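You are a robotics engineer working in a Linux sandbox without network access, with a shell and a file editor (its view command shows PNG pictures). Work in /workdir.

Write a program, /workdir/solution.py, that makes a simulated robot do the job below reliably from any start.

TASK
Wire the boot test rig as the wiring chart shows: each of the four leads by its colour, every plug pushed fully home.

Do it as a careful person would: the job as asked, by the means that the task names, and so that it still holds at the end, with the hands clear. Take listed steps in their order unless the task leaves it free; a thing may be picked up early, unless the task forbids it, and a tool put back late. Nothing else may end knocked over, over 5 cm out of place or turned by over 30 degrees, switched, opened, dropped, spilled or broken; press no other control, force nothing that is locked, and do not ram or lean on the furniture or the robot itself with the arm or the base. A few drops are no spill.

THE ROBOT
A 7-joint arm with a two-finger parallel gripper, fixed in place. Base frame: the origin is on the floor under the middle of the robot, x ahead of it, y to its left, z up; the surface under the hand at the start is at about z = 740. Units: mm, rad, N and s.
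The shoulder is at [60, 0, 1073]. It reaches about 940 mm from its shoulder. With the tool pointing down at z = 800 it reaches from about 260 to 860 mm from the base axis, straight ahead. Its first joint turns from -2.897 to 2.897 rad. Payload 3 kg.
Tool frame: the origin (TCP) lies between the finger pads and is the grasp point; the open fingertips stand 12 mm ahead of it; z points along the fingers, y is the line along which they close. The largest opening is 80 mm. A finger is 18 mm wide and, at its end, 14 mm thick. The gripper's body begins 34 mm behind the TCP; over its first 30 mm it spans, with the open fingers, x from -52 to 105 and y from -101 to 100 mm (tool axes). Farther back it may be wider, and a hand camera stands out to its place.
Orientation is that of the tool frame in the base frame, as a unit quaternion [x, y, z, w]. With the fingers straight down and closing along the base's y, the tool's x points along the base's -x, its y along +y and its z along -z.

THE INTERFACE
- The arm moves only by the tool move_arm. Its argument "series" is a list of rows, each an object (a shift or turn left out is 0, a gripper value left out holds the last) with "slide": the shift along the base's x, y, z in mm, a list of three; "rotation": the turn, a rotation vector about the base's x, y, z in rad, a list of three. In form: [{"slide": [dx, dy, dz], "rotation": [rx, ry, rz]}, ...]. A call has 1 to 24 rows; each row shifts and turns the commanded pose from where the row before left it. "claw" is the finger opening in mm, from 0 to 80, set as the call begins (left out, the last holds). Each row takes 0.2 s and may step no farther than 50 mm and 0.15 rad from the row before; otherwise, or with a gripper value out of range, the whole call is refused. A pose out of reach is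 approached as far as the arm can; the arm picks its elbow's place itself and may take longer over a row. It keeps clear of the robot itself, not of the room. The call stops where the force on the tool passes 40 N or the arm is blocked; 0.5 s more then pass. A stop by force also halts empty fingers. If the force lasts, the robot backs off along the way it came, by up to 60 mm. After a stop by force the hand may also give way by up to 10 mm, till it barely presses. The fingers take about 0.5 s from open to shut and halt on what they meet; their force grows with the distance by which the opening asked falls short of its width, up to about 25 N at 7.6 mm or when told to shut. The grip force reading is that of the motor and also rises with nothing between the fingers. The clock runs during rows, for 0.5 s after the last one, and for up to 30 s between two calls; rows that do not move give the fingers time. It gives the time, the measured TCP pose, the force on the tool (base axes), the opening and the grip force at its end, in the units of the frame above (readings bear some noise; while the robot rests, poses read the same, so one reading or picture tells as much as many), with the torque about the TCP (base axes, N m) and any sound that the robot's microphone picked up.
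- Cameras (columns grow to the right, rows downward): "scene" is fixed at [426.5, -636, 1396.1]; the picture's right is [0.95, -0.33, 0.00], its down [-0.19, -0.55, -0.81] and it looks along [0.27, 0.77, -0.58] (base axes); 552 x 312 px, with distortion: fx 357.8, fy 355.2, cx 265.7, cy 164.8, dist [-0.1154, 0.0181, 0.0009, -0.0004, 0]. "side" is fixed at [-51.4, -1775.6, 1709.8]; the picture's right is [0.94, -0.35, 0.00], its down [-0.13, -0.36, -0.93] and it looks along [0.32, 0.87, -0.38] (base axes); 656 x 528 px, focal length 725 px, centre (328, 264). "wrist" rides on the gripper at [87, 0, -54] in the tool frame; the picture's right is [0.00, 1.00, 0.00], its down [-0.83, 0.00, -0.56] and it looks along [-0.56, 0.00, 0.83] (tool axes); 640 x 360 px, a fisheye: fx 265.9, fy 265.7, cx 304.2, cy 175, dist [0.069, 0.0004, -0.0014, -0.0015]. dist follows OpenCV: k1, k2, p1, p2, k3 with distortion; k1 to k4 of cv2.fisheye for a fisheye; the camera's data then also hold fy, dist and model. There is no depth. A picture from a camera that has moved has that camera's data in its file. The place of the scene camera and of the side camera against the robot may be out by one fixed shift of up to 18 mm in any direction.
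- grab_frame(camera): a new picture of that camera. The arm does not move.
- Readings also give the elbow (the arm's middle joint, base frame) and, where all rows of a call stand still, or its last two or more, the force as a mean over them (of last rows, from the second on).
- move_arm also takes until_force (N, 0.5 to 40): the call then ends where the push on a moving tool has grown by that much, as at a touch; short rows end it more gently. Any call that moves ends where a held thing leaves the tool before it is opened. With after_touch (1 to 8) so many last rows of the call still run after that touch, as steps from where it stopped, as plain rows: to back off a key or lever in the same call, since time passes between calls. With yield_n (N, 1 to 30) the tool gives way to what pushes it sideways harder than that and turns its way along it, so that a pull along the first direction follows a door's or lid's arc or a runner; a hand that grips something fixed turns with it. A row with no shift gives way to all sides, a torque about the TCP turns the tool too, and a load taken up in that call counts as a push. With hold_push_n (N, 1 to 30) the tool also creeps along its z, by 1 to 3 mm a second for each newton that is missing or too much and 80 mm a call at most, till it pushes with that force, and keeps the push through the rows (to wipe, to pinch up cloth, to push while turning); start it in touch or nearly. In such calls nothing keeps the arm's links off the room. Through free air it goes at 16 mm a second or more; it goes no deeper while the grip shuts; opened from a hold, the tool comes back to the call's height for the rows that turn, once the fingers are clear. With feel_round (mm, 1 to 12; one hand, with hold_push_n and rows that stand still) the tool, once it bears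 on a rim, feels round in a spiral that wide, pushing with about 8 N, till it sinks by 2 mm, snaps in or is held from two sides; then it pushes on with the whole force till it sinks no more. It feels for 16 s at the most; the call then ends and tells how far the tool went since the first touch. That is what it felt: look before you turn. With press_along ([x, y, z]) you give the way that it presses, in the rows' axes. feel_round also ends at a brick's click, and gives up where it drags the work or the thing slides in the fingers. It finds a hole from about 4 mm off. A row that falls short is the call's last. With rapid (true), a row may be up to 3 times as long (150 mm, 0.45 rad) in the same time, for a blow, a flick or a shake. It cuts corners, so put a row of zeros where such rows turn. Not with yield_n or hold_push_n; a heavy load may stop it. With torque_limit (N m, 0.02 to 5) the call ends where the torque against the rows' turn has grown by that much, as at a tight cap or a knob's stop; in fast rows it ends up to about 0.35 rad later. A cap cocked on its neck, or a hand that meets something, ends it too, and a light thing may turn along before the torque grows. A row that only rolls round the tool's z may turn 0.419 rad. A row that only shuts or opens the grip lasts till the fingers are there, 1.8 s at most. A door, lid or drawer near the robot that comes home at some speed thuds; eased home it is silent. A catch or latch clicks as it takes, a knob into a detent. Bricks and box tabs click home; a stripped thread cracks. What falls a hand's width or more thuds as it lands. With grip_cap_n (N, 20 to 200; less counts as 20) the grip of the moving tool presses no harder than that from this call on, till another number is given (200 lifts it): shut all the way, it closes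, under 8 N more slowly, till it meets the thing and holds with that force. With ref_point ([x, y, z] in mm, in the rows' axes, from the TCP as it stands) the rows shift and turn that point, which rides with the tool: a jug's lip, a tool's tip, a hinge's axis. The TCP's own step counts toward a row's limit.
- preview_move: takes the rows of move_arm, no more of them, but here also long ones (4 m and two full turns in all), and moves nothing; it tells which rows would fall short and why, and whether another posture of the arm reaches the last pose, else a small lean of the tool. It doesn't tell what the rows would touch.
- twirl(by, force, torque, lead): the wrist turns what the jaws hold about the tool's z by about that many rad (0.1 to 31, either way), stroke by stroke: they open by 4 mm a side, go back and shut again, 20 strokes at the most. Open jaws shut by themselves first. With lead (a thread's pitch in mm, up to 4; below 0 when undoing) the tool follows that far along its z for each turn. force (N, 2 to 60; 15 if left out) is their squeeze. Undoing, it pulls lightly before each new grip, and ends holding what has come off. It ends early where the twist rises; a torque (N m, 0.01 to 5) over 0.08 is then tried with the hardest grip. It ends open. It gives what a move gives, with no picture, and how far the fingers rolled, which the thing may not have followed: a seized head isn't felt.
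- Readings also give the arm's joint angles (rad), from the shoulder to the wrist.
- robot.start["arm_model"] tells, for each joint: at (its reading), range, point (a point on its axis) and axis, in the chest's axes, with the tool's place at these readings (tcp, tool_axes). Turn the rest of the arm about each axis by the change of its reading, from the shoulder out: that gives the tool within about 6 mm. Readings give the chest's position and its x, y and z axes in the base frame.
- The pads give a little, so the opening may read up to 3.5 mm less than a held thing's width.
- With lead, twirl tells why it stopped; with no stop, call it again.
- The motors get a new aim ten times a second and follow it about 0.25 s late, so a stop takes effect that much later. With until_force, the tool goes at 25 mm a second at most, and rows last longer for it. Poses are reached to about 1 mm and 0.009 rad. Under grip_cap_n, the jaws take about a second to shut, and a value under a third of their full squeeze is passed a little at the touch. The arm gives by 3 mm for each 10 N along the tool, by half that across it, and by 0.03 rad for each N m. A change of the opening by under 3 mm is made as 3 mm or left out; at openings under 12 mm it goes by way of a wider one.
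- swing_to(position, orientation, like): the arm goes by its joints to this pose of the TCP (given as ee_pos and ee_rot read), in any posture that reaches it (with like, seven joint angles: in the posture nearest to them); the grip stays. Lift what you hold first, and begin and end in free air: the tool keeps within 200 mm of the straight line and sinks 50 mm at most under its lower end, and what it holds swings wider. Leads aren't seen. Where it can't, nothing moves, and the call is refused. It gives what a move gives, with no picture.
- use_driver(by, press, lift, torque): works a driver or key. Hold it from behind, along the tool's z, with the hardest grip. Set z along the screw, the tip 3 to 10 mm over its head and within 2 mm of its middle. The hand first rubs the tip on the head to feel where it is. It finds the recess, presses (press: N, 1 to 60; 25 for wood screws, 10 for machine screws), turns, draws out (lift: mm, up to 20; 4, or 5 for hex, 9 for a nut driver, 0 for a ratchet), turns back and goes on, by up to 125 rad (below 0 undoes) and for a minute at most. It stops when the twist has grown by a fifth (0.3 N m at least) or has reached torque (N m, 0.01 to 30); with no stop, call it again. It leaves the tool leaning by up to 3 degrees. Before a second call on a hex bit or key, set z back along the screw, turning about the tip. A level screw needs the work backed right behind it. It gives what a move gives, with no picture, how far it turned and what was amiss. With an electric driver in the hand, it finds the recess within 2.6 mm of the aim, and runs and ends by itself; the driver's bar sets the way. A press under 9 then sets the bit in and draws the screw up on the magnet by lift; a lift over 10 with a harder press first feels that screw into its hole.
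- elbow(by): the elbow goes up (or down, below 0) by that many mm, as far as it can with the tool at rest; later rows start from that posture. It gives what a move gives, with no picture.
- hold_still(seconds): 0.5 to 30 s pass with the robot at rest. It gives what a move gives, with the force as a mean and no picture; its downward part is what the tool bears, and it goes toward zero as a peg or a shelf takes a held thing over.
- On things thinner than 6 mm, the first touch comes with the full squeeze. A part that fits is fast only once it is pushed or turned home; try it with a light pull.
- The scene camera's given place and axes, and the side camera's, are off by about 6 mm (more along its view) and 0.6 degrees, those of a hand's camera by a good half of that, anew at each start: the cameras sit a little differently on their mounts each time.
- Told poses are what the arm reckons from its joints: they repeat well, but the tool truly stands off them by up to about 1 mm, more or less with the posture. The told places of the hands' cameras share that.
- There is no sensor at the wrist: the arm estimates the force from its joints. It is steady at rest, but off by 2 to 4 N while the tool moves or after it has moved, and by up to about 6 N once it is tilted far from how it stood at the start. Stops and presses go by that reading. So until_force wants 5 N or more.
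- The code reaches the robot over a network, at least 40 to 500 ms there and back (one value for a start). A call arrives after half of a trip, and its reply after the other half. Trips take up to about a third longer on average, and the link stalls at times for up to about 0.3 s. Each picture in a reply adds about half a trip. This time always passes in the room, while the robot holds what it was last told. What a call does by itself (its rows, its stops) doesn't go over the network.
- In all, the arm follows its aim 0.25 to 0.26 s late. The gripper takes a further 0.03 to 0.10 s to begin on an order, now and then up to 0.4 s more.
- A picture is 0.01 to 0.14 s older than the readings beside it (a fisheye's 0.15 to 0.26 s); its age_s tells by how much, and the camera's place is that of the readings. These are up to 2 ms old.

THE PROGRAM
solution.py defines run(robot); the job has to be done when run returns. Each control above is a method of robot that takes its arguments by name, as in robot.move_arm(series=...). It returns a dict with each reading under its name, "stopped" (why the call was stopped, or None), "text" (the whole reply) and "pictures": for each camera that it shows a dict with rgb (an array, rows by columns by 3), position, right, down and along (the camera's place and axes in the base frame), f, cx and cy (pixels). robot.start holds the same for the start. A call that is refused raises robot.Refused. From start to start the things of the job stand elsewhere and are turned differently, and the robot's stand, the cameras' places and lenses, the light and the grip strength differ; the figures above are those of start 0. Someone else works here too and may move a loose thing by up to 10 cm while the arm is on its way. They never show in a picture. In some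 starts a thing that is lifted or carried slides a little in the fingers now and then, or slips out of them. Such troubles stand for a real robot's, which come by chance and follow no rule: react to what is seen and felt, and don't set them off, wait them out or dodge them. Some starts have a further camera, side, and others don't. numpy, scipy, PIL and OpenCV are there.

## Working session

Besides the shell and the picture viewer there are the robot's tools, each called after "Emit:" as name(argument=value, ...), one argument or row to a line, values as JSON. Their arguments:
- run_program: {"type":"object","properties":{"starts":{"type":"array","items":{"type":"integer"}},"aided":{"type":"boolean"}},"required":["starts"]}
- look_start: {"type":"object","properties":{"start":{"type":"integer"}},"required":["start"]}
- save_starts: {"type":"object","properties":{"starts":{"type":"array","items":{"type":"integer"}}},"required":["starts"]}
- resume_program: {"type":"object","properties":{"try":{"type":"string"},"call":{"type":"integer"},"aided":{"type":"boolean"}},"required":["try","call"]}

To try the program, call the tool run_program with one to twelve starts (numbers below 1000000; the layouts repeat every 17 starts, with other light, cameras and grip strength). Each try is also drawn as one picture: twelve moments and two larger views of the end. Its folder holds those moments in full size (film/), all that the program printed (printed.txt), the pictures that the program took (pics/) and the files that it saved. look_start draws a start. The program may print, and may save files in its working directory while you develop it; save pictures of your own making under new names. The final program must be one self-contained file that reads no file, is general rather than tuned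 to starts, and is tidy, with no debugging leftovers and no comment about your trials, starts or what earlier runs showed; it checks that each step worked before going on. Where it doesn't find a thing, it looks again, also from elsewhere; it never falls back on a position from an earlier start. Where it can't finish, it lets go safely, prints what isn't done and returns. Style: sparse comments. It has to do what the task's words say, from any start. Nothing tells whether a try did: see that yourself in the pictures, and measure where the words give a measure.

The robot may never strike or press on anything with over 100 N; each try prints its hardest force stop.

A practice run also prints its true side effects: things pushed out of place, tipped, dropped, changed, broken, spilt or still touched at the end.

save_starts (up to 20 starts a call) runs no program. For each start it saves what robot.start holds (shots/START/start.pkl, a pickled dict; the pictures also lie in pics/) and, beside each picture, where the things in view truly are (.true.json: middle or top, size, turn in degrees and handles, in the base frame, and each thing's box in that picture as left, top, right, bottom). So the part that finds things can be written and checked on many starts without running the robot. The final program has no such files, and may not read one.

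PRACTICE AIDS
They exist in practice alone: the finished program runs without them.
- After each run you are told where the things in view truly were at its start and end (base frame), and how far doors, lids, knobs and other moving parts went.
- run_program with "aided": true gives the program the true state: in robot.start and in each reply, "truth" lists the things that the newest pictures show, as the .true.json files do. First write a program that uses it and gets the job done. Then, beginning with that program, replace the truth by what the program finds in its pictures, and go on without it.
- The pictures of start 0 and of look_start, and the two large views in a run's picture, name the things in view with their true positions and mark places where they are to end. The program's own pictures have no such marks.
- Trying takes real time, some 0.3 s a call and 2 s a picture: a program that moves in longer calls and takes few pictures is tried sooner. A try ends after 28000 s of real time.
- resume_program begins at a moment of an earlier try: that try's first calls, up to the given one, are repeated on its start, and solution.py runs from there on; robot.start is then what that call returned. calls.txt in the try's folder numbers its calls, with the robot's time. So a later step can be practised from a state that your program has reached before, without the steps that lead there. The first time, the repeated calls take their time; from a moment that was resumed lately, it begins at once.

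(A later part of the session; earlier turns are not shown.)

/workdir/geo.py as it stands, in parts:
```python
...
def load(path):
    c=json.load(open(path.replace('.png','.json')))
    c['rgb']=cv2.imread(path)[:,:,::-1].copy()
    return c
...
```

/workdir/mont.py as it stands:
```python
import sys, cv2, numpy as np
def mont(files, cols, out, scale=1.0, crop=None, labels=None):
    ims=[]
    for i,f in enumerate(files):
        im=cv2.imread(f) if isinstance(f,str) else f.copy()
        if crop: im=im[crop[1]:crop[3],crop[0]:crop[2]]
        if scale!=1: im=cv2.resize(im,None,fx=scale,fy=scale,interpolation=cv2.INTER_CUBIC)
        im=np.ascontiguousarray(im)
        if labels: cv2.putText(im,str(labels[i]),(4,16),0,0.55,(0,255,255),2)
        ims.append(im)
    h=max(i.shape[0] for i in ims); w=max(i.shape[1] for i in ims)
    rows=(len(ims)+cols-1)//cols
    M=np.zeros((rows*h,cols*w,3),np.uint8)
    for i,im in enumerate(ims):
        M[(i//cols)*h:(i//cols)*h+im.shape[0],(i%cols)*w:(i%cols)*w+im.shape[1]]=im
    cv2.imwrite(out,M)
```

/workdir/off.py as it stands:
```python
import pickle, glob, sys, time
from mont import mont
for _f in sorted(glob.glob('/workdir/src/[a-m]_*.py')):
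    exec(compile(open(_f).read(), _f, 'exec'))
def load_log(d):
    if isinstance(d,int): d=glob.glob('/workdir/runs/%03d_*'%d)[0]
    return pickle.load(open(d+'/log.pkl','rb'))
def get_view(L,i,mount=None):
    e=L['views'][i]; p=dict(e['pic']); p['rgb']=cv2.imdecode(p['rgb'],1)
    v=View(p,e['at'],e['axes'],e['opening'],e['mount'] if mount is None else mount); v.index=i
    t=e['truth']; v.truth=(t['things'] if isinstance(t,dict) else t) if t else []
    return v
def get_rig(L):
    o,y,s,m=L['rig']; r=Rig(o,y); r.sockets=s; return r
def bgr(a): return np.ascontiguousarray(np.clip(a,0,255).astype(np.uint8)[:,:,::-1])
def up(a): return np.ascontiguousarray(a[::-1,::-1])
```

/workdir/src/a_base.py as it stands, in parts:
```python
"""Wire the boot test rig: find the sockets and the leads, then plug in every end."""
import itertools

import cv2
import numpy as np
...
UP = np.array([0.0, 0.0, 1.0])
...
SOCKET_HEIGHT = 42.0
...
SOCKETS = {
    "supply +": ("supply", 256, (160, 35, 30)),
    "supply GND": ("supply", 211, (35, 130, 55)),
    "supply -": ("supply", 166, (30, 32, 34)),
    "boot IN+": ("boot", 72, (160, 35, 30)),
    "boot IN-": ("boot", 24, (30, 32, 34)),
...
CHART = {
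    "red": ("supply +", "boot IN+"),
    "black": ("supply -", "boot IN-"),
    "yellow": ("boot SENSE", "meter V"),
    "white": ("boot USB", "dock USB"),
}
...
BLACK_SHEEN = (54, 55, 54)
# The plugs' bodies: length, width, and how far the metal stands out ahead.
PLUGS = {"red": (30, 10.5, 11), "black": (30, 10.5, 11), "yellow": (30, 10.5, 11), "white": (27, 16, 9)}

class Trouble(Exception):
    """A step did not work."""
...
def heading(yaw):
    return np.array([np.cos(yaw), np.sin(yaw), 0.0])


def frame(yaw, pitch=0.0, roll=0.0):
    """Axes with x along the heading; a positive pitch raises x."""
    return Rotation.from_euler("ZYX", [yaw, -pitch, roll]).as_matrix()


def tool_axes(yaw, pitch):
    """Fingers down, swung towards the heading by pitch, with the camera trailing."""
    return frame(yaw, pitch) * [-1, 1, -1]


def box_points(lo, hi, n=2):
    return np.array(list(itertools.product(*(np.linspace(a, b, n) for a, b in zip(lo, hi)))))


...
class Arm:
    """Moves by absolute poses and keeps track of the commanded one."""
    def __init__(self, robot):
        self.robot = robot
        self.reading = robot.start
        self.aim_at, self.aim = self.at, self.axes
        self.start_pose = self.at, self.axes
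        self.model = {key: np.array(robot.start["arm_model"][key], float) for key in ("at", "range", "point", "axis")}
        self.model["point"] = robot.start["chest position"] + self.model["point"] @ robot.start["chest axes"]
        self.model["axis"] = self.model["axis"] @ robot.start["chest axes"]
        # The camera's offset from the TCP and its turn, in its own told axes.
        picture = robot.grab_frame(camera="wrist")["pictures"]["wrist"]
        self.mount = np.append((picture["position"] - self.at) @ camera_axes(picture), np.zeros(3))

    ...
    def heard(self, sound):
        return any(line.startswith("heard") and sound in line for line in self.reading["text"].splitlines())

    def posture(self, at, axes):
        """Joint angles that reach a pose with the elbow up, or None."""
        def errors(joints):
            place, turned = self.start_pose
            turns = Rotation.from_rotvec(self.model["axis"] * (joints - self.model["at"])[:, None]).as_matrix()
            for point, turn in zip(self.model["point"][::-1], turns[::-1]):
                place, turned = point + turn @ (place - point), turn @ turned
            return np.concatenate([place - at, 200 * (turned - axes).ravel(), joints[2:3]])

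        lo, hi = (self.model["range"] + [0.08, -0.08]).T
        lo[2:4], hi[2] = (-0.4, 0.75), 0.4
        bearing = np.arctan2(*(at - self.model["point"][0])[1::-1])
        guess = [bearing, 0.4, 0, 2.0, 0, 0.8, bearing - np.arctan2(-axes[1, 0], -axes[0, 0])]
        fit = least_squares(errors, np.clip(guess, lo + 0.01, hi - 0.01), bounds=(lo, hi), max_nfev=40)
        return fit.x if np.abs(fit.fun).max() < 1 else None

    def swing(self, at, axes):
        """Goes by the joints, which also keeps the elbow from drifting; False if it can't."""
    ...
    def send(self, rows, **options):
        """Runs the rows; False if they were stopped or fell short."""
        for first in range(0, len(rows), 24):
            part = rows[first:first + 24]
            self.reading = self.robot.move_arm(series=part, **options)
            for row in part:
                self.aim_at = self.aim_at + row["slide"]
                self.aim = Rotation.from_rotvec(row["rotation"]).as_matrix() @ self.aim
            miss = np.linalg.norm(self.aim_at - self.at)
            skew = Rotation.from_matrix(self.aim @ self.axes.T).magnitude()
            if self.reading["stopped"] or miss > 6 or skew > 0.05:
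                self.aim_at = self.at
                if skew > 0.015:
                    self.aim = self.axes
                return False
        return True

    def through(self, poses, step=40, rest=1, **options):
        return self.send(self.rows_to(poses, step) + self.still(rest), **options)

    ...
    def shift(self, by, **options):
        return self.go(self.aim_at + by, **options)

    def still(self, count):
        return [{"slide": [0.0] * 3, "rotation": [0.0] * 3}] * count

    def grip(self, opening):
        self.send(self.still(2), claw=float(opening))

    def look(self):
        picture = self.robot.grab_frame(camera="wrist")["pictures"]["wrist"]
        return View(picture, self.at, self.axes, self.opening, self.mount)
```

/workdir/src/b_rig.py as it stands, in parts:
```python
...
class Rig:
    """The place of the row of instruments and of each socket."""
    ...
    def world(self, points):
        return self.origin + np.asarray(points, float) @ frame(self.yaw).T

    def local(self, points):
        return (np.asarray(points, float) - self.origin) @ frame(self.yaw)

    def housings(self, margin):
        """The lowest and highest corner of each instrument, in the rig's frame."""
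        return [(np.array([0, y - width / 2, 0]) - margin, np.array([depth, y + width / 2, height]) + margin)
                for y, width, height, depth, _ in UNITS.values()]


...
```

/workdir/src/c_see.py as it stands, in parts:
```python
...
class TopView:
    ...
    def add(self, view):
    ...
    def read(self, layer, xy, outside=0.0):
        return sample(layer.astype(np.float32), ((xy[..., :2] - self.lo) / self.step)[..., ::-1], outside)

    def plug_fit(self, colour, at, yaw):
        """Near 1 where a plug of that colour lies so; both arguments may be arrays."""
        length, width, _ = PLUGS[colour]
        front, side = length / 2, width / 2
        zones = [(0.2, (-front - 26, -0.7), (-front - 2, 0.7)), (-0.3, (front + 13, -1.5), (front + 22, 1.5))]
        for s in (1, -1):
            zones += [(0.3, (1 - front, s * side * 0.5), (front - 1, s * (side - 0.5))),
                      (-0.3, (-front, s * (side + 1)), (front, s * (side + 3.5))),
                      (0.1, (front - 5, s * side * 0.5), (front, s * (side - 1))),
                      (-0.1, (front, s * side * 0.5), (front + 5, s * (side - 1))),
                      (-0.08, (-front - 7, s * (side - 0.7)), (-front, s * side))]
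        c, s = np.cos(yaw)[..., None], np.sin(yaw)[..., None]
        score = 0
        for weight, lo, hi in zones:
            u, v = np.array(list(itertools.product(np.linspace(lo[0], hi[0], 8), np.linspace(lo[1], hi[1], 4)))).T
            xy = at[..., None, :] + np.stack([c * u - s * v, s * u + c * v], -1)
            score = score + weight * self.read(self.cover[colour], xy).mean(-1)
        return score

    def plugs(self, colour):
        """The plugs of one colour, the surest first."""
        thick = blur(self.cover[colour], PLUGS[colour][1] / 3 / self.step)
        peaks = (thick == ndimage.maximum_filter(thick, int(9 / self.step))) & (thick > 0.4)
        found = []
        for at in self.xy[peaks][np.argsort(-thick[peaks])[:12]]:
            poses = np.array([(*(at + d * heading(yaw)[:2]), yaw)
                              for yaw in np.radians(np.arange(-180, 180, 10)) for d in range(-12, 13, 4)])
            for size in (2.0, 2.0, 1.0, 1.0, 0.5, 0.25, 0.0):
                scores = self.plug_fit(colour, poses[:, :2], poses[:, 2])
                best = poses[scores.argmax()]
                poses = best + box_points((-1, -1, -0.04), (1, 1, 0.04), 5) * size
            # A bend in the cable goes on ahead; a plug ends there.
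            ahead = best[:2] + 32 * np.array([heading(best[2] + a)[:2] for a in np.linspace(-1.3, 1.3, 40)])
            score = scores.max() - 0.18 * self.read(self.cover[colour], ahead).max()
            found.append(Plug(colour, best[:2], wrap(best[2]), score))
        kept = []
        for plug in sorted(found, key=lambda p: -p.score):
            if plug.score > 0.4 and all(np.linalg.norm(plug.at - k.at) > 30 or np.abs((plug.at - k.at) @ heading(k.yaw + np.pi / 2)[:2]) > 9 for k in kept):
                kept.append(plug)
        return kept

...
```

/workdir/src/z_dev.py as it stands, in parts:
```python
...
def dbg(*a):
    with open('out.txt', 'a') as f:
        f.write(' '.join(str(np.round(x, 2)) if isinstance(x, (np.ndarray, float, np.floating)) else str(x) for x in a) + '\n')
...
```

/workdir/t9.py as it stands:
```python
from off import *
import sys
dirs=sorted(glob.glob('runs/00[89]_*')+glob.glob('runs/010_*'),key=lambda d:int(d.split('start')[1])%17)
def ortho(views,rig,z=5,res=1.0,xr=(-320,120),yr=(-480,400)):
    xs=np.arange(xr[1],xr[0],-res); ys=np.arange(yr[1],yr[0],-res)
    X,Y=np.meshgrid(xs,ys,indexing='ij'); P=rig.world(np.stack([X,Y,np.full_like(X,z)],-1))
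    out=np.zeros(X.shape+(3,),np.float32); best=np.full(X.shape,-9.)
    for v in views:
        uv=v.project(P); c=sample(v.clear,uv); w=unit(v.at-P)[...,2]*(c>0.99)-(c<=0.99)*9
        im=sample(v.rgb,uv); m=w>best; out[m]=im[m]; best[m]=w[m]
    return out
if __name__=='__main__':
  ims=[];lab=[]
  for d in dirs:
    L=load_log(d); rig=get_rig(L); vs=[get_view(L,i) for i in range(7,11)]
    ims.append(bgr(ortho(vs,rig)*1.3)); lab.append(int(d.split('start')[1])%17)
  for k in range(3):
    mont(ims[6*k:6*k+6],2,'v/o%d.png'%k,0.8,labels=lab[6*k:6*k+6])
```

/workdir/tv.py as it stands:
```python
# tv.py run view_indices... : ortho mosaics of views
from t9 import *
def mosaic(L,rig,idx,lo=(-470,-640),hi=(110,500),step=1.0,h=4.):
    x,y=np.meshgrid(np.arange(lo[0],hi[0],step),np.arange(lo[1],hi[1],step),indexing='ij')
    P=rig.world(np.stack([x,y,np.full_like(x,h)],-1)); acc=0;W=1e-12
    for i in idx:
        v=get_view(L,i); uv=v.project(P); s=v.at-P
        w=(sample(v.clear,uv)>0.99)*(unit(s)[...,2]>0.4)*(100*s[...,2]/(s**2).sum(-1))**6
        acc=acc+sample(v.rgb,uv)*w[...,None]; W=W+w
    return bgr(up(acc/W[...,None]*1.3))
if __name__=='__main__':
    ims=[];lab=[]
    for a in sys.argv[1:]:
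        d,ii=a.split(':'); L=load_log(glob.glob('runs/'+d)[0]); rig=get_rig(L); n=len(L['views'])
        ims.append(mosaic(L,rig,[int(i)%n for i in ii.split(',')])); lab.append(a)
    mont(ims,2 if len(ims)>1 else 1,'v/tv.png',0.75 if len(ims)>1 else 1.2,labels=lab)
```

View /workdir/v/tv.png

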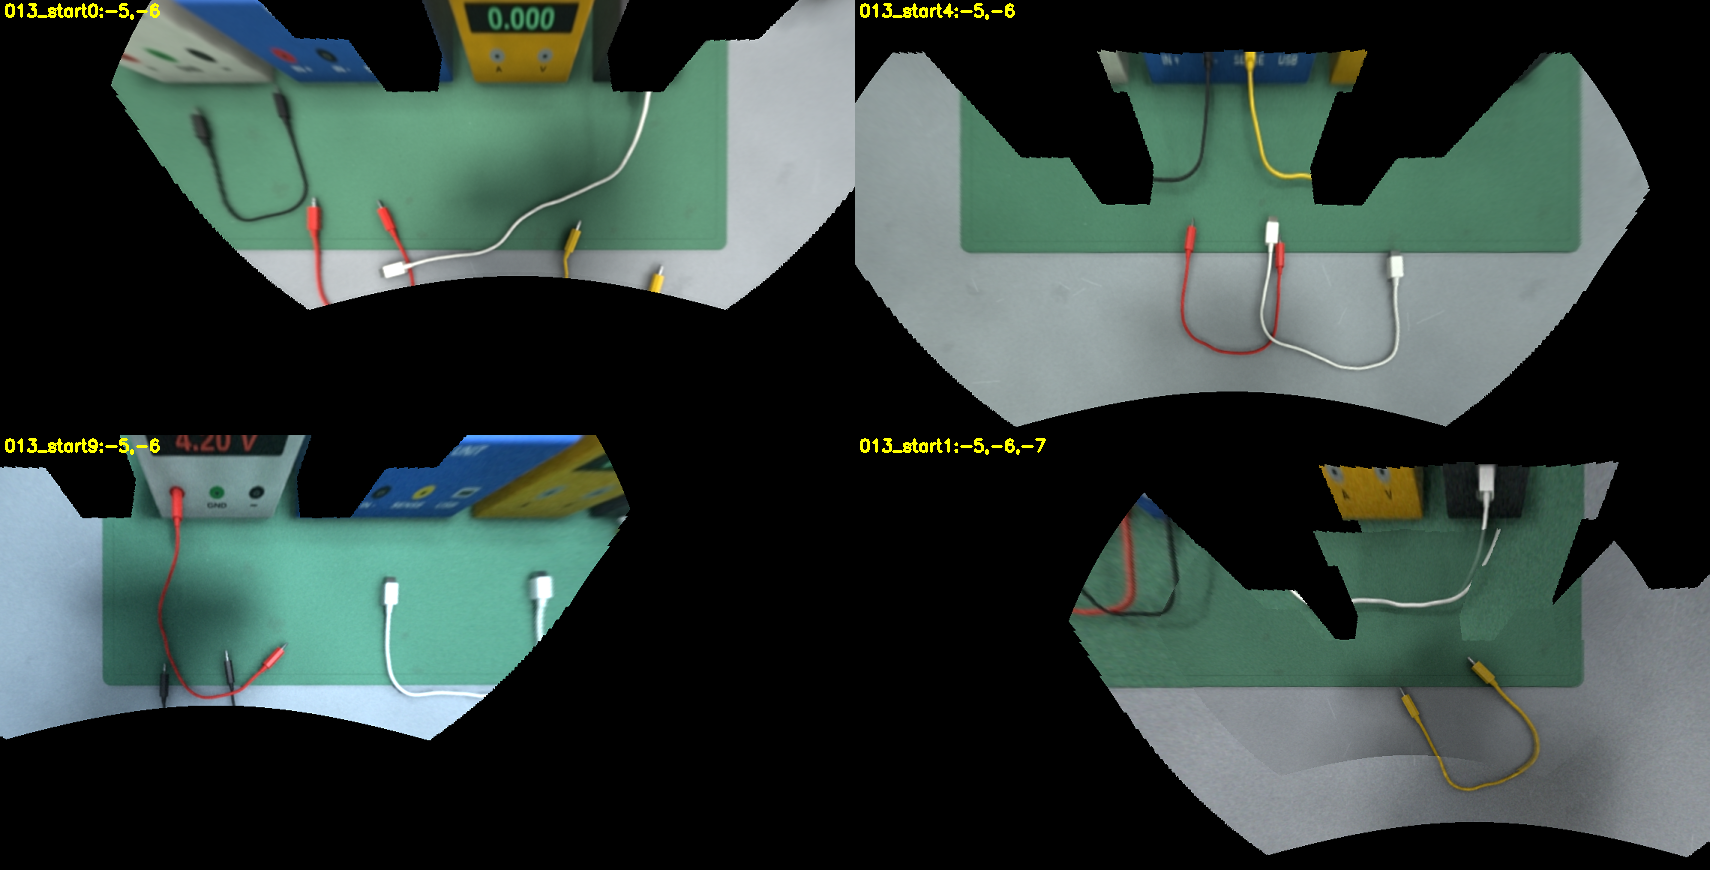

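```bash
cd /workdir && grep -h 'INSERT\|FEEL' runs/011*/out.txt runs/012*/out.txt | cut -c1-120; grep -h -B1 -A3 'INSERT.*supply' runs/013_start1/out.txt | cut -c1-260; grep -h 'False' runs/013_start4/out.txt | grep -v "until_force" | cut -c1-300; grep -n -i 'force' runs/013_start4/calls.txt | head
```

```text
   INSERT white dock USB True [9.39 0.03 1.4 ]
   INSERT white dock USB True [10.05 -0.02  1.16]
   INSERT white boot USB True [ 9.32 -0.37  2.32]
   INSERT yellow boot SENSE True [14.24 -0.19 -2.31]
   INSERT yellow meter V True [10.4  -0.17 -1.06]
   INSERT black boot IN- True [ 1.271e+01 -5.000e-02 -1.000e-02]
   INSERT black supply - True [11.74 -0.21 -0.22]
   INSERT red supply + False [9.59 0.06 0.09]
   INSERT red supply + True [11.89 -0.24 -0.41]
   INSERT red boot IN+ True [17.14 -0.09  0.55]
      move t 216.5 [700.2, 510.5, 793.1] [-0. 33. -0.] F [-2.4, -2.4, 1.3] w 9.9 34.0 False {'until_force': 21.0} ['stopped in row 14: the force on the tool changed by as much as was asked; t'] q [0.9, 1.1, -0.3, 1.2, -0.3, 0.4, 1.1]
   INSERT red supply + False [ 5.32  0.19 -0.09]
      move t 218.2 [695.0, 510.0, 793.2] [-0. 33. -0.] F [-0.4, -2.7, 0.1] w 9.9 33.3 True {} [] q [0.9, 1.1, -0.3, 1.2, -0.3, 0.4, 1.1]
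      move t 222.2 [707.5, 510.5, 794.9] [-0. 30. -1.] F [-3.1, -5.6, 4.8] w 9.9 34.6 False {'hold_push_n': 26.0, 'feel_round': 6.0} ['the tool went since the first touch: [10.4, 0.2, 1.8]', 'heard: snap', 'stopped in row 3: it sank and bears again, or is held
   FEEL red supply + True [12.62  0.21  1.71]
--
      move t 324.4 [698.1, 420.4, 792.7] [-0. 32. -0.] F [-2.7, -1.4, -0.7] w 9.9 34.1 False {'until_force': 21.0} ['stopped in row 12: the force on the tool changed by as much as was asked; t'] q [1.2, 1.1, -0.6, 1.6, 0.5, 0.2, 0.5]
   INSERT black supply - False [ 3.31  0.32 -0.49]
      move t 326.1 [693.7, 420.0, 792.4] [ 0. 33. -0.] F [-1.2, -1.4, -1.4] w 9.9 34.4 True {} [] q [1.2, 1.1, -0.6, 1.6, 0.5, 0.2, 0.5]
      move t 330.8 [705.9, 420.6, 794.6] [-0. 30. -1.] F [-3.6, -2.3, -0.9] w 9.9 34.0 False {'hold_push_n': 26.0, 'feel_round': 6.0} ['the tool went since the first touch: [10.3, 0.6, 2.2]', 'heard: snap', 'stopped in row 3: it sank and bears again, or is hel
   FEEL black supply - True [11.11  0.53  1.41]
   INSERT black supply - False [ 4.53  0.12 -1.15]
      move t 149.1 [707.1, 420.0, 794.8] [ 1. 30. -0.] F [-3.6, -2.9, 2.1] w 9.9 29.3 False {'hold_push_n': 26.0, 'feel_round': 6.0} ['the tool went since the first touch: [10.6, -0.6, 2.7]', 'heard: snap', 'stopped in row 3: it sank and bears again, or is held from two sides; the c'] q [1.0, 1.0, -
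      swing t 287.9 [457.7, 252.4, 931.2] False q [0.5, 0.1, -0.0, 2.3, 0.1, 0.9, 0.4]
```

```bash
cd /workdir && cat > t16.py <<'E'
from off import *
class R: 
    start=pickle.load(open('shots/1/start.pkl','rb'))
    def grab_frame(s,camera): return s.start
arm=Arm(R())
for y in (0,250,450):
  for lean in (0,10,20,31):
    s='y%d lean%d '%(y,lean)
    for x in (400,440,480,520,580,660):
        ok=[]
        for yaw in range(-180,181,15):
            q=arm.posture(np.array([x,y,757.]),tool_axes(np.radians(yaw),np.radians(lean)))
            ok.append('.' if q is None else ('#' if q[5]>-0.35 else '+'))
        s+='%d:'%x+''.join(ok[:12])+'|'+''.join(ok[12:])+' '
    print(s)
E
time python3 t16.py
```

```text
y0 lean0 400:.###########|############# 440:..##########|############# 480:..##########|############# 520:...#########|############# 580:...#########|############# 660:...#########|############# 
y0 lean10 400:...........#|############# 440:......######|############# 480:.....#######|############# 520:.....#######|############# 580:.....#######|############# 660:.....#######|############# 
y0 lean20 400:............|.############ 440:............|..########### 480:...........+|+############ 520:...........#|+############ 580:......######|############# 660:......######|############# 
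y0 lean31 400:............|..########### 440:............|..########### 480:............|..########### 520:............|..########### 580:...........+|.+########### 660:........#..#|+############ 
y250 lean0 400:++...#######|############# 440:.....#######|############# 480:.....#######|############# 520:.....#######|############# 580:.....#######|############# 660:.....#######|############# 
y250 lean10 400:.......#####|############# 440:.......#####|############# 480:.......#####|############# 520:.......#####|############# 580:......######|############# 660:......######|############# 
y250 lean20 400:............|..++######### 440:............|.#++######### 480:.........###|.############ 520:........####|############# 580:.......#####|############# 660:.......#####|############# 
y250 lean31 400:............|....######### 440:............|.....######## 480:............|....######### 520:............|.+.+######### 580:............|.++########## 660:........####|############# 
y450 lean0 400:.......#####|############# 440:.......#####|############# 480:.......#####|############# 520:.......#####|############# 580:.......#####|############# 660:.......#####|############# 
y450 lean10 400:........####|############# 440:........####|############# 480:........####|############# 520:.......#####|############# 580:.......#####|############# 660:.......#####|############# 
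y450 lean20 400:.........###|############# 440:.........###|############# 480:.........###|############# 520:........####|############# 580:........####|############# 660:........####|###########.. 
y450 lean31 400:............|...++######## 440:............|...++######## 480:..........##|############# 520:..........##|############# 580:.........###|############# 660:........####|##########... 
real	0m26.296s
user	0m26.242s
sys	0m0.072s
```

```bash
cd /workdir && grep -h 'False' runs/013_start4/out.txt | grep -v "changed by as much" | cut -c1-330; grep -B3 -A1 -h 'passed\|over 40\|blocked' runs/013_start4/out.txt | cut -c1-300; head -5 runs/013_start4/calls.txt; cat runs/013_start4/printed.txt; grep -h -A0 'until_force.: 21' runs/013_start4/out.txt | cut -c1-300
```

```text
      move t 52.4 [528.7, 283.2, 754.2] [68. -0.  0.] F [-0.4, 0.6, 2.0] w 17.7 0.1 False {'until_force': 6.0} ['stopped in row 6: the force on the tool passed its limit at 40 N (the readi'] q [0.5, 0.6, 0.0, 2.2, -0.0, 0.4, -0.6]
   INSERT black supply - False [ 4.53  0.12 -1.15]
      move t 149.1 [707.1, 420.0, 794.8] [ 1. 30. -0.] F [-3.6, -2.9, 2.1] w 9.9 29.3 False {'hold_push_n': 26.0, 'feel_round': 6.0} ['the tool went since the first touch: [10.6, -0.6, 2.7]', 'heard: snap', 'stopped in row 3: it sank and bears again, or is held from two sides; the c'] q [1.0, 1.0, -0.5, 1.5, 0.2, 0.3, 0.7]
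      move t 213.7 [433.8, 66.6, 752.3] [24. -0. -0.] F [1.2, -0.7, 1.6] w 17.7 0.0 False {'until_force': 6.0} ['stopped in row 7: the force on the tool passed its limit at 40 N (the readi'] q [0.2, 0.4, 0.0, 2.7, -0.0, 0.1, -0.2]
      swing t 287.9 [457.7, 252.4, 931.2] False q [0.5, 0.1, -0.0, 2.3, 0.1, 0.9, 0.4]
      swing t 46.8 [529.0, 283.4, 927.3] True q [0.5, 0.2, 0.0, 2.2, -0.0, 0.7, -0.6]
      move t 49.0 [528.6, 282.8, 812.0] [68. -0.  0.] F [-0.4, 0.9, 0.1] w 17.7 0.1 True {'claw': 18.0} [] q [0.5, 0.4, 0.0, 2.2, -0.0, 0.5, -0.6]
      move t 50.6 [528.4, 283.0, 761.8] [68. -0.  0.] F [0.2, 1.0, 0.6] w 17.7 0.0 True {'claw': 18.0} [] q [0.5, 0.6, 0.0, 2.2, -0.0, 0.4, -0.6]
      move t 52.4 [528.7, 283.2, 754.2] [68. -0.  0.] F [-0.4, 0.6, 2.0] w 17.7 0.1 False {'until_force': 6.0} ['stopped in row 6: the force on the tool passed its limit at 40 N (the readi'] q [0.5, 0.6, 0.0, 2.2, -0.0, 0.4, -0.6]
   touch 0.32
--
      swing t 207.8 [433.8, 66.2, 926.9] True q [0.2, -0.2, 0.0, 2.8, 0.0, 0.6, -0.2]
      move t 210.0 [434.3, 66.6, 812.1] [24. -0. -0.] F [1.1, 0.1, -0.2] w 18.0 0.1 True {'claw': 18.0} [] q [0.2, 0.1, 0.0, 2.8, -0.0, 0.2, -0.2]
      move t 211.8 [434.4, 66.6, 762.5] [24. -0. -0.] F [2.2, -0.3, 1.7] w 18.0 0.1 True {'claw': 18.0} [] q [0.2, 0.3, 0.0, 2.7, -0.0, 0.1, -0.2]
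      move t 213.7 [433.8, 66.6, 752.3] [24. -0. -0.] F [1.2, -0.7, 1.6] w 17.7 0.0 False {'until_force': 6.0} ['stopped in row 7: the force on the tool passed its limit at 40 N (the readi'] q [0.2, 0.4, 0.0, 2.7, -0.0, 0.1, -0.2]
   touch -1.58
1 0.1 s grab_frame
2 1.8 s move_arm
3 1.9 s grab_frame
4 5.6 s move_arm
5 5.7 s grab_frame
4 4
      move t 115.2 [706.2, 279.3, 794.6] [-0. 30. -0.] F [-3.9, 1.0, -0.1] w 9.9 29.4 False {'until_force': 21.0} ['heard: snap', 'stopped in row 17: the force on the tool changed by as much as was asked; t'] q [0.7, 0.8, -0.3, 1.9, -0.4, 0.1, 0.9]
--
      move t 141.8 [699.1, 420.5, 791.8] [-0. 33. -0.] F [-2.3, -0.9, 0.6] w 9.9 29.2 False {'until_force': 21.0} ['stopped in row 13: the force on the tool changed by as much as was asked; t'] q [1.1, 1.0, -0.5, 1.6, 0.2, 0.2, 0.7]
--
      move t 247.8 [707.8, 32.7, 794.4] [ 0. 30.  0.] F [-4.1, 2.1, 1.3] w 9.9 29.1 False {'until_force': 21.0} ['heard: snap', 'stopped in row 18: the force on the tool changed by as much as was asked; t'] q [0.1, 0.7, 0.1, 2.0, 0.8, -0.2, -0.6]
--
      move t 274.8 [706.6, 231.5, 794.3] [-0. 30.  0.] F [-0.2, -0.4, 0.8] w 9.9 29.0 False {'until_force': 21.0} ['heard: snap', 'stopped in row 17: the force on the tool changed by as much as was asked; t'] q [0.9, 0.9, -0.5, 1.9, 1.0, 0.1, -0.3]
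```

```bash
cd /workdir && cat > t17.py <<'E'
from tv import *
L=load_log('runs/013_start1'); rig=get_rig(L); n=len(L['views'])
ims=[bgr(get_view(L,i).rgb*1.2) for i in range(n-4,n-2)]
for i in range(n-4,n-2):
    v=get_view(L,i); print(rig.local(v.at).round())
ims+= [mosaic(L,rig,[i],(-110,y-110),(10,y+100),0.33,42.) for i,y in ((n-4,211),(n-3,24))]
mont(ims,2,'v/tv.png',1.0)
E
python3 t17.py
```

```text
[-109.  208.  207.]
[-109.   22.  207.]
```

View /workdir/v/tv.png

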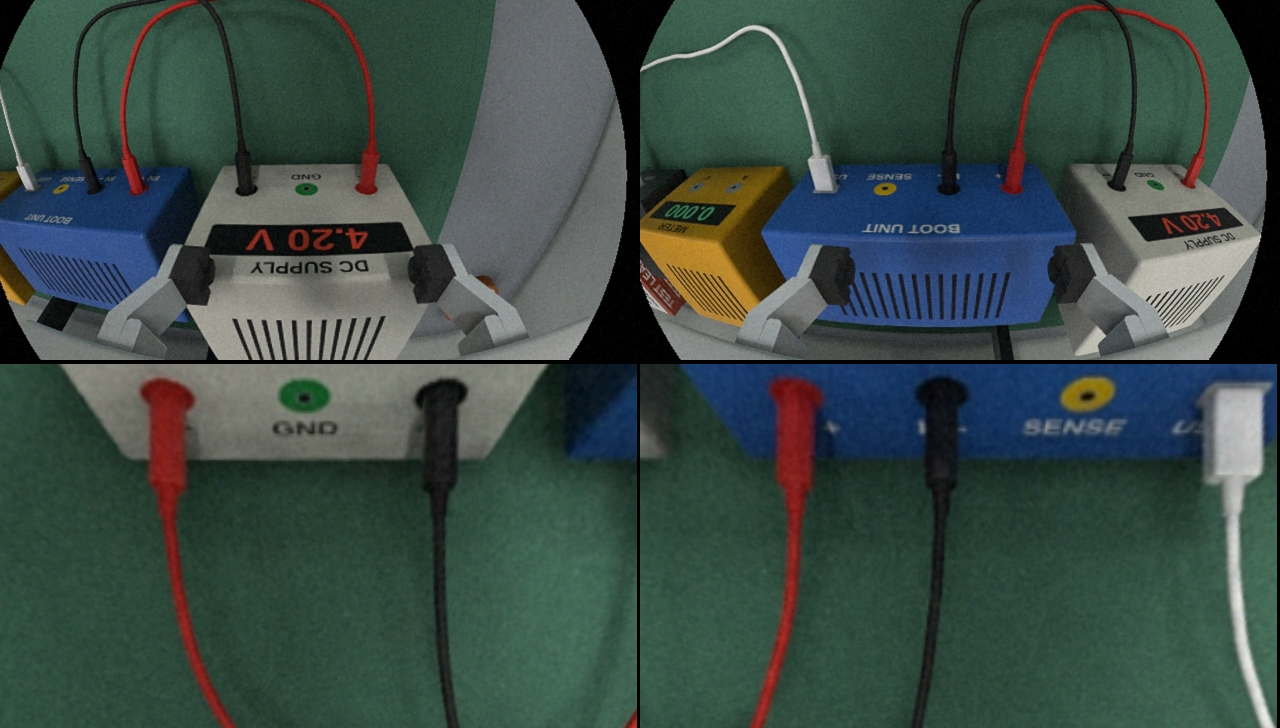

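```bash
cd /workdir && cp -r src src_013 && python3 - <<'E'
import re
def sub(f,a,b,n=1):
    s=open(f).read(); assert a in s,(f,a); open(f,'w').write(s.replace(a,b) if n==0 else s.replace(a,b,n))
f='src/a_base.py'
sub(f,'''# The plugs' bodies: length, width, and how far the metal stands out ahead.
PLUGS = {"red": (30, 10.5, 11), "black": (30, 10.5, 11), "yellow": (30, 10.5, 11), "white": (27, 16, 9)}''',
'''# A plug's body, and how far its metal stands out ahead.
Shape = namedtuple("Shape", "length width height pin")
BANANA, USB = Shape(30, 10.5, 10.5, 11), Shape(27, 16, 9, 9)
PLUGS = {"red": BANANA, "black": BANANA, "yellow": BANANA, "white": USB}''')
sub(f,'import itertools\n','import itertools\nfrom collections import namedtuple\n')
sub(f,'''        self.start_pose = self.at, self.axes
''','''        self.start_pose = self.at, self.axes
        self.popped = False
''')
sub(f,'''200 * (turned - axes).ravel(), joints[2:3]])''','''200 * (turned - axes).ravel(), 0.5 * joints[[2, 4]]])''')
sub(f,'''        lo[2:4], hi[2] = (-0.4, 0.75), 0.4
''','''        lo[2:6], hi[[2, 4]] = (-0.6, 0.75, -1.0, -0.42), (0.6, 1.0)
''')
sub(f,'''            self.reading = self.robot.move_arm(series=part, **options)
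''','''            self.reading = self.robot.move_arm(series=part, **options)
            self.popped |= self.heard("pop")
''')
f='src/c_see.py'
sub(f,'length, width, _ = PLUGS[colour]\n        front, side = length / 2, width / 2','front, side = PLUGS[colour].length / 2, PLUGS[colour].width / 2')
sub(f,'PLUGS[colour][1] / 3','PLUGS[colour].width / 3')
sub(f,'''    def plug_fit(self''','''    def filled(self, colours, bodies_only=()):
        """Where leads of these colours lie; of some, the cable can be left out."""
        cover = [ndimage.grey_opening(self.cover[c], int(7 / self.step)) if c in bodies_only else self.cover[c]
                 for c in colours]
        return sum(cover) > 0.6

    def plug_fit(self''')
E
cat > src/d_hand.py <<'E'
# The hand leans back while it holds a plug, just enough to keep the gripper's body off each instrument.
LEANS = {"supply": 31, "boot": 12, "meter": 20, "dock": 12}
# How far the TCP is behind the front of a held plug's body.
GRIP_BACK = 25.0
HIGH = 185.0


def lean_for(socket):
    return np.radians(LEANS[SOCKETS[socket][0]])


def tip_drop(pitch):
    """How far the fingertips reach below the TCP."""
    return 12 * np.cos(pitch) + 9 * abs(np.sin(pitch))


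def grip_spot(plug):
    return plug.at + (PLUGS[plug.colour].length / 2 - GRIP_BACK) * heading(plug.yaw)[:2]


def hand_points(opening):
    gap = opening / 2
    boxes = [((-22, -101, -64), (22, 101, -34)), ((-32, -101, -110), (32, 101, -64)),
             ((-53, -40, -90), (-30, 40, -47)), ((30, -24, -105), (108, 24, -52))]
    for side in (1, -1):
        boxes += [((-9, side * gap, -9), (9, side * (gap + 14), 12)),
                  ((-12, side * gap, -36), (12, side * (gap + 30), -9))]
    return np.concatenate([box_points(lo, hi, 9) for lo, hi in boxes])


class Hand:
    """The arm's moves at the rig. Places are in the rig's frame."""

    def __init__(self, arm, rig):
        self.arm, self.rig = arm, rig
        self.ahead = heading(rig.yaw)
        self.seated = set()

    @property
    def at(self):
        return self.rig.local(self.arm.at)

    def pose(self, at, yaw, pitch):
        return self.rig.world(at), tool_axes(self.rig.yaw + yaw, pitch)

    def room(self, at, axes, opening):
        """The gap between the hand and the instruments with their seated plugs."""
        points = self.rig.local(at + hand_points(opening) @ axes.T)
        boxes = self.rig.housings(0)
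        for name in self.seated:
            y = SOCKETS[name][1]
            boxes.append((np.array([-55, y - 9, 30]), np.array([0, y + 9, SOCKET_HEIGHT + 6])))
        return min(np.linalg.norm(np.maximum(np.maximum(lo - points, points - hi), 0), axis=1).min()
                   for lo, hi in boxes)

    def fits(self, at, yaw, pitch, opening, margin=5):
        pose = self.pose(at, yaw, pitch)
        return self.room(*pose, opening) > margin and self.arm.posture(*pose) is not None

    def travel(self, at, yaw, pitch, floor, opening=None):
        """Up, across and down, at the lowest height from floor on that clears the instruments."""
        arm = self.arm
        goal, axes = self.pose(at, yaw, pitch)
        turn = Rotation.from_matrix(axes @ arm.aim.T).as_rotvec()
        for height in (floor, max(floor, 110), max(floor, 160)):
            ends = [np.array([*p[:2], max(p[2], self.rig.origin[2] + height)]) for p in (arm.aim_at, goal)]
            if all(self.room(ends[0] + t * (ends[1] - ends[0]), Rotation.from_rotvec(t * turn).as_matrix() @ arm.aim,
                             max(arm.opening, opening or 0)) > 5 for t in np.linspace(0, 1, 12)):
                break
        options = {} if opening is None else {"claw": float(opening)}
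        if not arm.through([(ends[0], None), (ends[1], axes), (goal, None)], **options):
            raise Trouble("a move was stopped or fell short")

    def rise(self):
        if self.at[2] < HIGH - 10:
            self.arm.shift((HIGH - self.at[2]) * UP, step=48, rest=0)
        if self.at[2] < HIGH - 40:
            raise Trouble("the hand could not rise")

    def hover(self, at, yaw, pitch, opening):
        """Takes the empty hand to a pose by way of the free air over the instruments."""
        self.rise()
        there = self.arm.swing(*self.pose((*at[:2], max(at[2], HIGH)), yaw, pitch)) and at[2] >= HIGH
        if not there or abs(self.arm.opening - opening) > 2:
            self.travel(at, yaw, pitch, 0, opening)

    def look_at(self, xy, height):
        """A picture from about straight above a spot, or from as near to that as can be."""
        for share, pitch in itertools.product((1, 0.85, 0.7, 0.55), np.radians([-12, -4, 4, 12, -20, 20])):
            camera = np.array([share * xy[0] - height * np.tan(pitch + np.radians(22)), share * xy[1], height])
            at = camera - tool_axes(0, pitch) @ [87, 0, -54]
            if self.fits(at, 0.0, pitch, 80, 10):
                self.hover(at, 0.0, pitch, 80)
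                return self.arm.look()
        raise Trouble("no place to look from")

    def pinch(self, xy, yaw, pitch, opening, highest=2.5):
        """Lowers the fingertips until they touch the table, lifts them a little and shuts them."""
        arm, drop = self.arm, tip_drop(pitch)
        self.travel((*xy, drop + 8), yaw, pitch, 70, opening)
        arm.shift(-14 * UP, step=1, until_force=6.0)
        dbg("   touch", self.at[2] - drop)
        if not (arm.reading["stopped"] and -5 < self.at[2] - drop < highest):
            raise Trouble("the fingers did not come down on the table")
        arm.shift(UP, rest=0)
        arm.grip(0)

    def holds(self, width):
        return abs(self.arm.opening - width + 0.7) < 2

    def tow(self, xy, yaw, width, goal, goal_yaw, lift):
        """Takes a cable or a plug between the fingertips and draws it to another place."""
        opening = width + 14
        self.hover((*xy, 70), yaw, 0.0, opening)
        self.pinch(xy, yaw, 0.0, opening, 5.5)
        try:
            if not self.holds(width):
                raise Trouble("the lead was missed")
            at, axes = self.pose((*goal, tip_drop(0) + 2), goal_yaw, 0.0)
            self.arm.through([(self.arm.aim_at + lift * UP, None), (at + lift * UP, axes), (at, None)], step=25)
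        finally:
            self.arm.grip(opening)

    def take(self, plug, lean):
        width = PLUGS[plug.colour].width
        self.pinch(grip_spot(plug), plug.yaw, lean, width + 10)
        if not self.holds(width):
            self.arm.grip(width + 10)
            raise Trouble(f"the {plug.colour} plug was missed")

    def lay(self, plug, lean):
        """Puts the held plug down as given."""
        try:
            self.travel((*grip_spot(plug), tip_drop(lean) + 3), plug.yaw, lean, 70)
        finally:
            self.arm.grip(PLUGS[plug.colour].width + 10)

    def mouth(self, colour, socket):
        """The hand's place at which a held plug's tip meets its socket."""
        shape = PLUGS[colour]
        above = tip_drop(lean_for(socket)) + 1 - shape.height / 2
        return self.rig.local(self.rig.sockets[socket]) + [-GRIP_BACK - shape.pin, 0, above]

    def insert(self, colour, socket):
        """Carries the held plug to its socket and pushes it home; it stays in the hand if that fails."""
        arm, width, mouth = self.arm, PLUGS[colour].width, self.mouth(colour, socket)
        self.travel(mouth - [12, 0, 0], 0.0, lean_for(socket), 72)
        if not self.holds(width):
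            raise Trouble(f"the {colour} plug slipped from the fingers")
        arm.shift(36 * self.ahead, step=2, until_force=21.0)
        dbg("   INSERT", colour, socket, arm.heard("snap"), self.at - mouth)
        if not arm.heard("snap") and self.holds(width):
            arm.shift(-5 * self.ahead, step=2.5)
            arm.send(arm.still(3), hold_push_n=26.0, feel_round=6.0, press_along=self.ahead.tolist())
            dbg("   FEEL", colour, socket, arm.heard("snap"), self.at - mouth)
        if not arm.heard("snap"):
            arm.shift(-25 * self.ahead, step=8)
            raise Trouble(f"the {colour} plug did not go into {socket}")
        self.seated.add(socket)
        self.leave(colour)

    def leave(self, colour):
        arm = self.arm
        arm.grip(PLUGS[colour].width + 12)
        arm.through([(arm.aim_at + 25 * UP - 6 * self.ahead, None),
                     (arm.aim_at + (HIGH - self.at[2]) * UP - 45 * self.ahead, None)], rest=0)
E
cat > t16.py <<'E'
from off import *
class R: 
    start=pickle.load(open('shots/1/start.pkl','rb'))
    def grab_frame(s,camera): return s.start
arm=Arm(R())
for y in (0,250,450):
  for lean in (0,12,20,31):
    s='y%3d lean%2d '%(y,lean)
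    for x in (400,440,480,520,580,660):
        ok=[]
        for yaw in range(-120,121,15):
            q=arm.posture(np.array([x,y,757.]),tool_axes(np.radians(yaw),np.radians(lean)))
            ok.append('.' if q is None else '#')
        s+='%d:'%x+''.join(ok[:8])+'|'+''.join(ok[8:])+' '
    print(s)
for o in ((730,155),(730,255),(780,155),(780,255)):
    h=Hand(arm,Rig((*o,742),0)); s=''
    for c in CHART:
        for n in CHART[c]:
            at=h.mouth(c,n)+[PLUGS[c].pin,0,0]; p=h.pose(at,0,lean_for(n)); s+=' %s %.1f %s'%(n,h.room(*p,PLUGS[c].width),arm.posture(*p) is not None)
    print(s)
E
python3 t16.py
```

```text
y  0 lean 0 400:########|######### 440:########|######### 480:########|######### 520:########|######### 580:########|######### 660:########|######### 
y  0 lean12 400:###...##|###..#### 440:#####.##|###.##### 480:########|######### 520:########|######### 580:########|######### 660:########|######### 
y  0 lean20 400:........|......### 440:......#.|..#...### 480:......##|.##..#### 520:..###.##|###.##### 580:.#######|######### 660:.#######|######### 
y  0 lean31 400:........|......### 440:........|......### 480:........|......### 520:........|.....#### 580:........|....##### 660:..####.#|##.###### 
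y250 lean 0 400:########|######### 440:########|######### 480:########|######### 520:########|######### 580:.#######|######### 660:.#######|######### 
y250 lean12 400:...#####|######### 440:..######|######### 480:..######|######### 520:..######|######### 580:..######|######### 660:..######|######### 
y250 lean20 400:........|.#..#..## 440:....###.|.####.### 480:...#####|######### 520:...#####|######### 580:..######|######### 660:..######|######### 
y250 lean31 400:........|........# 440:........|.......## 480:........|.......## 520:........|......### 580:....###.|####.#### 660:...#####|######### 
y450 lean 0 400:..######|######### 440:..######|######### 480:..######|######### 520:..######|######### 580:..######|######### 660:..######|######### 
y450 lean12 400:....####|######### 440:...#####|######### 480:...#####|######### 520:...#####|######### 580:...#####|######### 660:...#####|######### 
y450 lean20 400:....####|######### 440:....####|######### 480:....####|######### 520:....####|######### 580:...#####|######### 660:...#####|######### 
y450 lean31 400:......##|#.#..#.## 440:.....###|#.###..## 480:.....###|#####.### 520:.....###|######### 580:....####|######### 660:....####|######### 
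 supply + 3.8 True boot IN+ 7.0 True supply - 3.8 True boot IN- 10.5 True boot SENSE 10.5 True meter V 3.2 True boot USB 10.5 True dock USB 10.5 True
 supply + 3.8 True boot IN+ 7.0 True supply - 3.8 True boot IN- 10.5 True boot SENSE 10.5 True meter V 3.2 True boot USB 10.5 True dock USB 10.5 True
 supply + 3.8 True boot IN+ 7.0 True supply - 3.8 True boot IN- 10.5 True boot SENSE 10.5 True meter V 3.2 True boot USB 10.5 True dock USB 10.5 True
 supply + 3.8 True boot IN+ 7.0 True supply - 3.8 True boot IN- 10.5 True boot SENSE 10.5 True meter V 3.2 True boot USB 10.5 True dock USB 10.5 True
```

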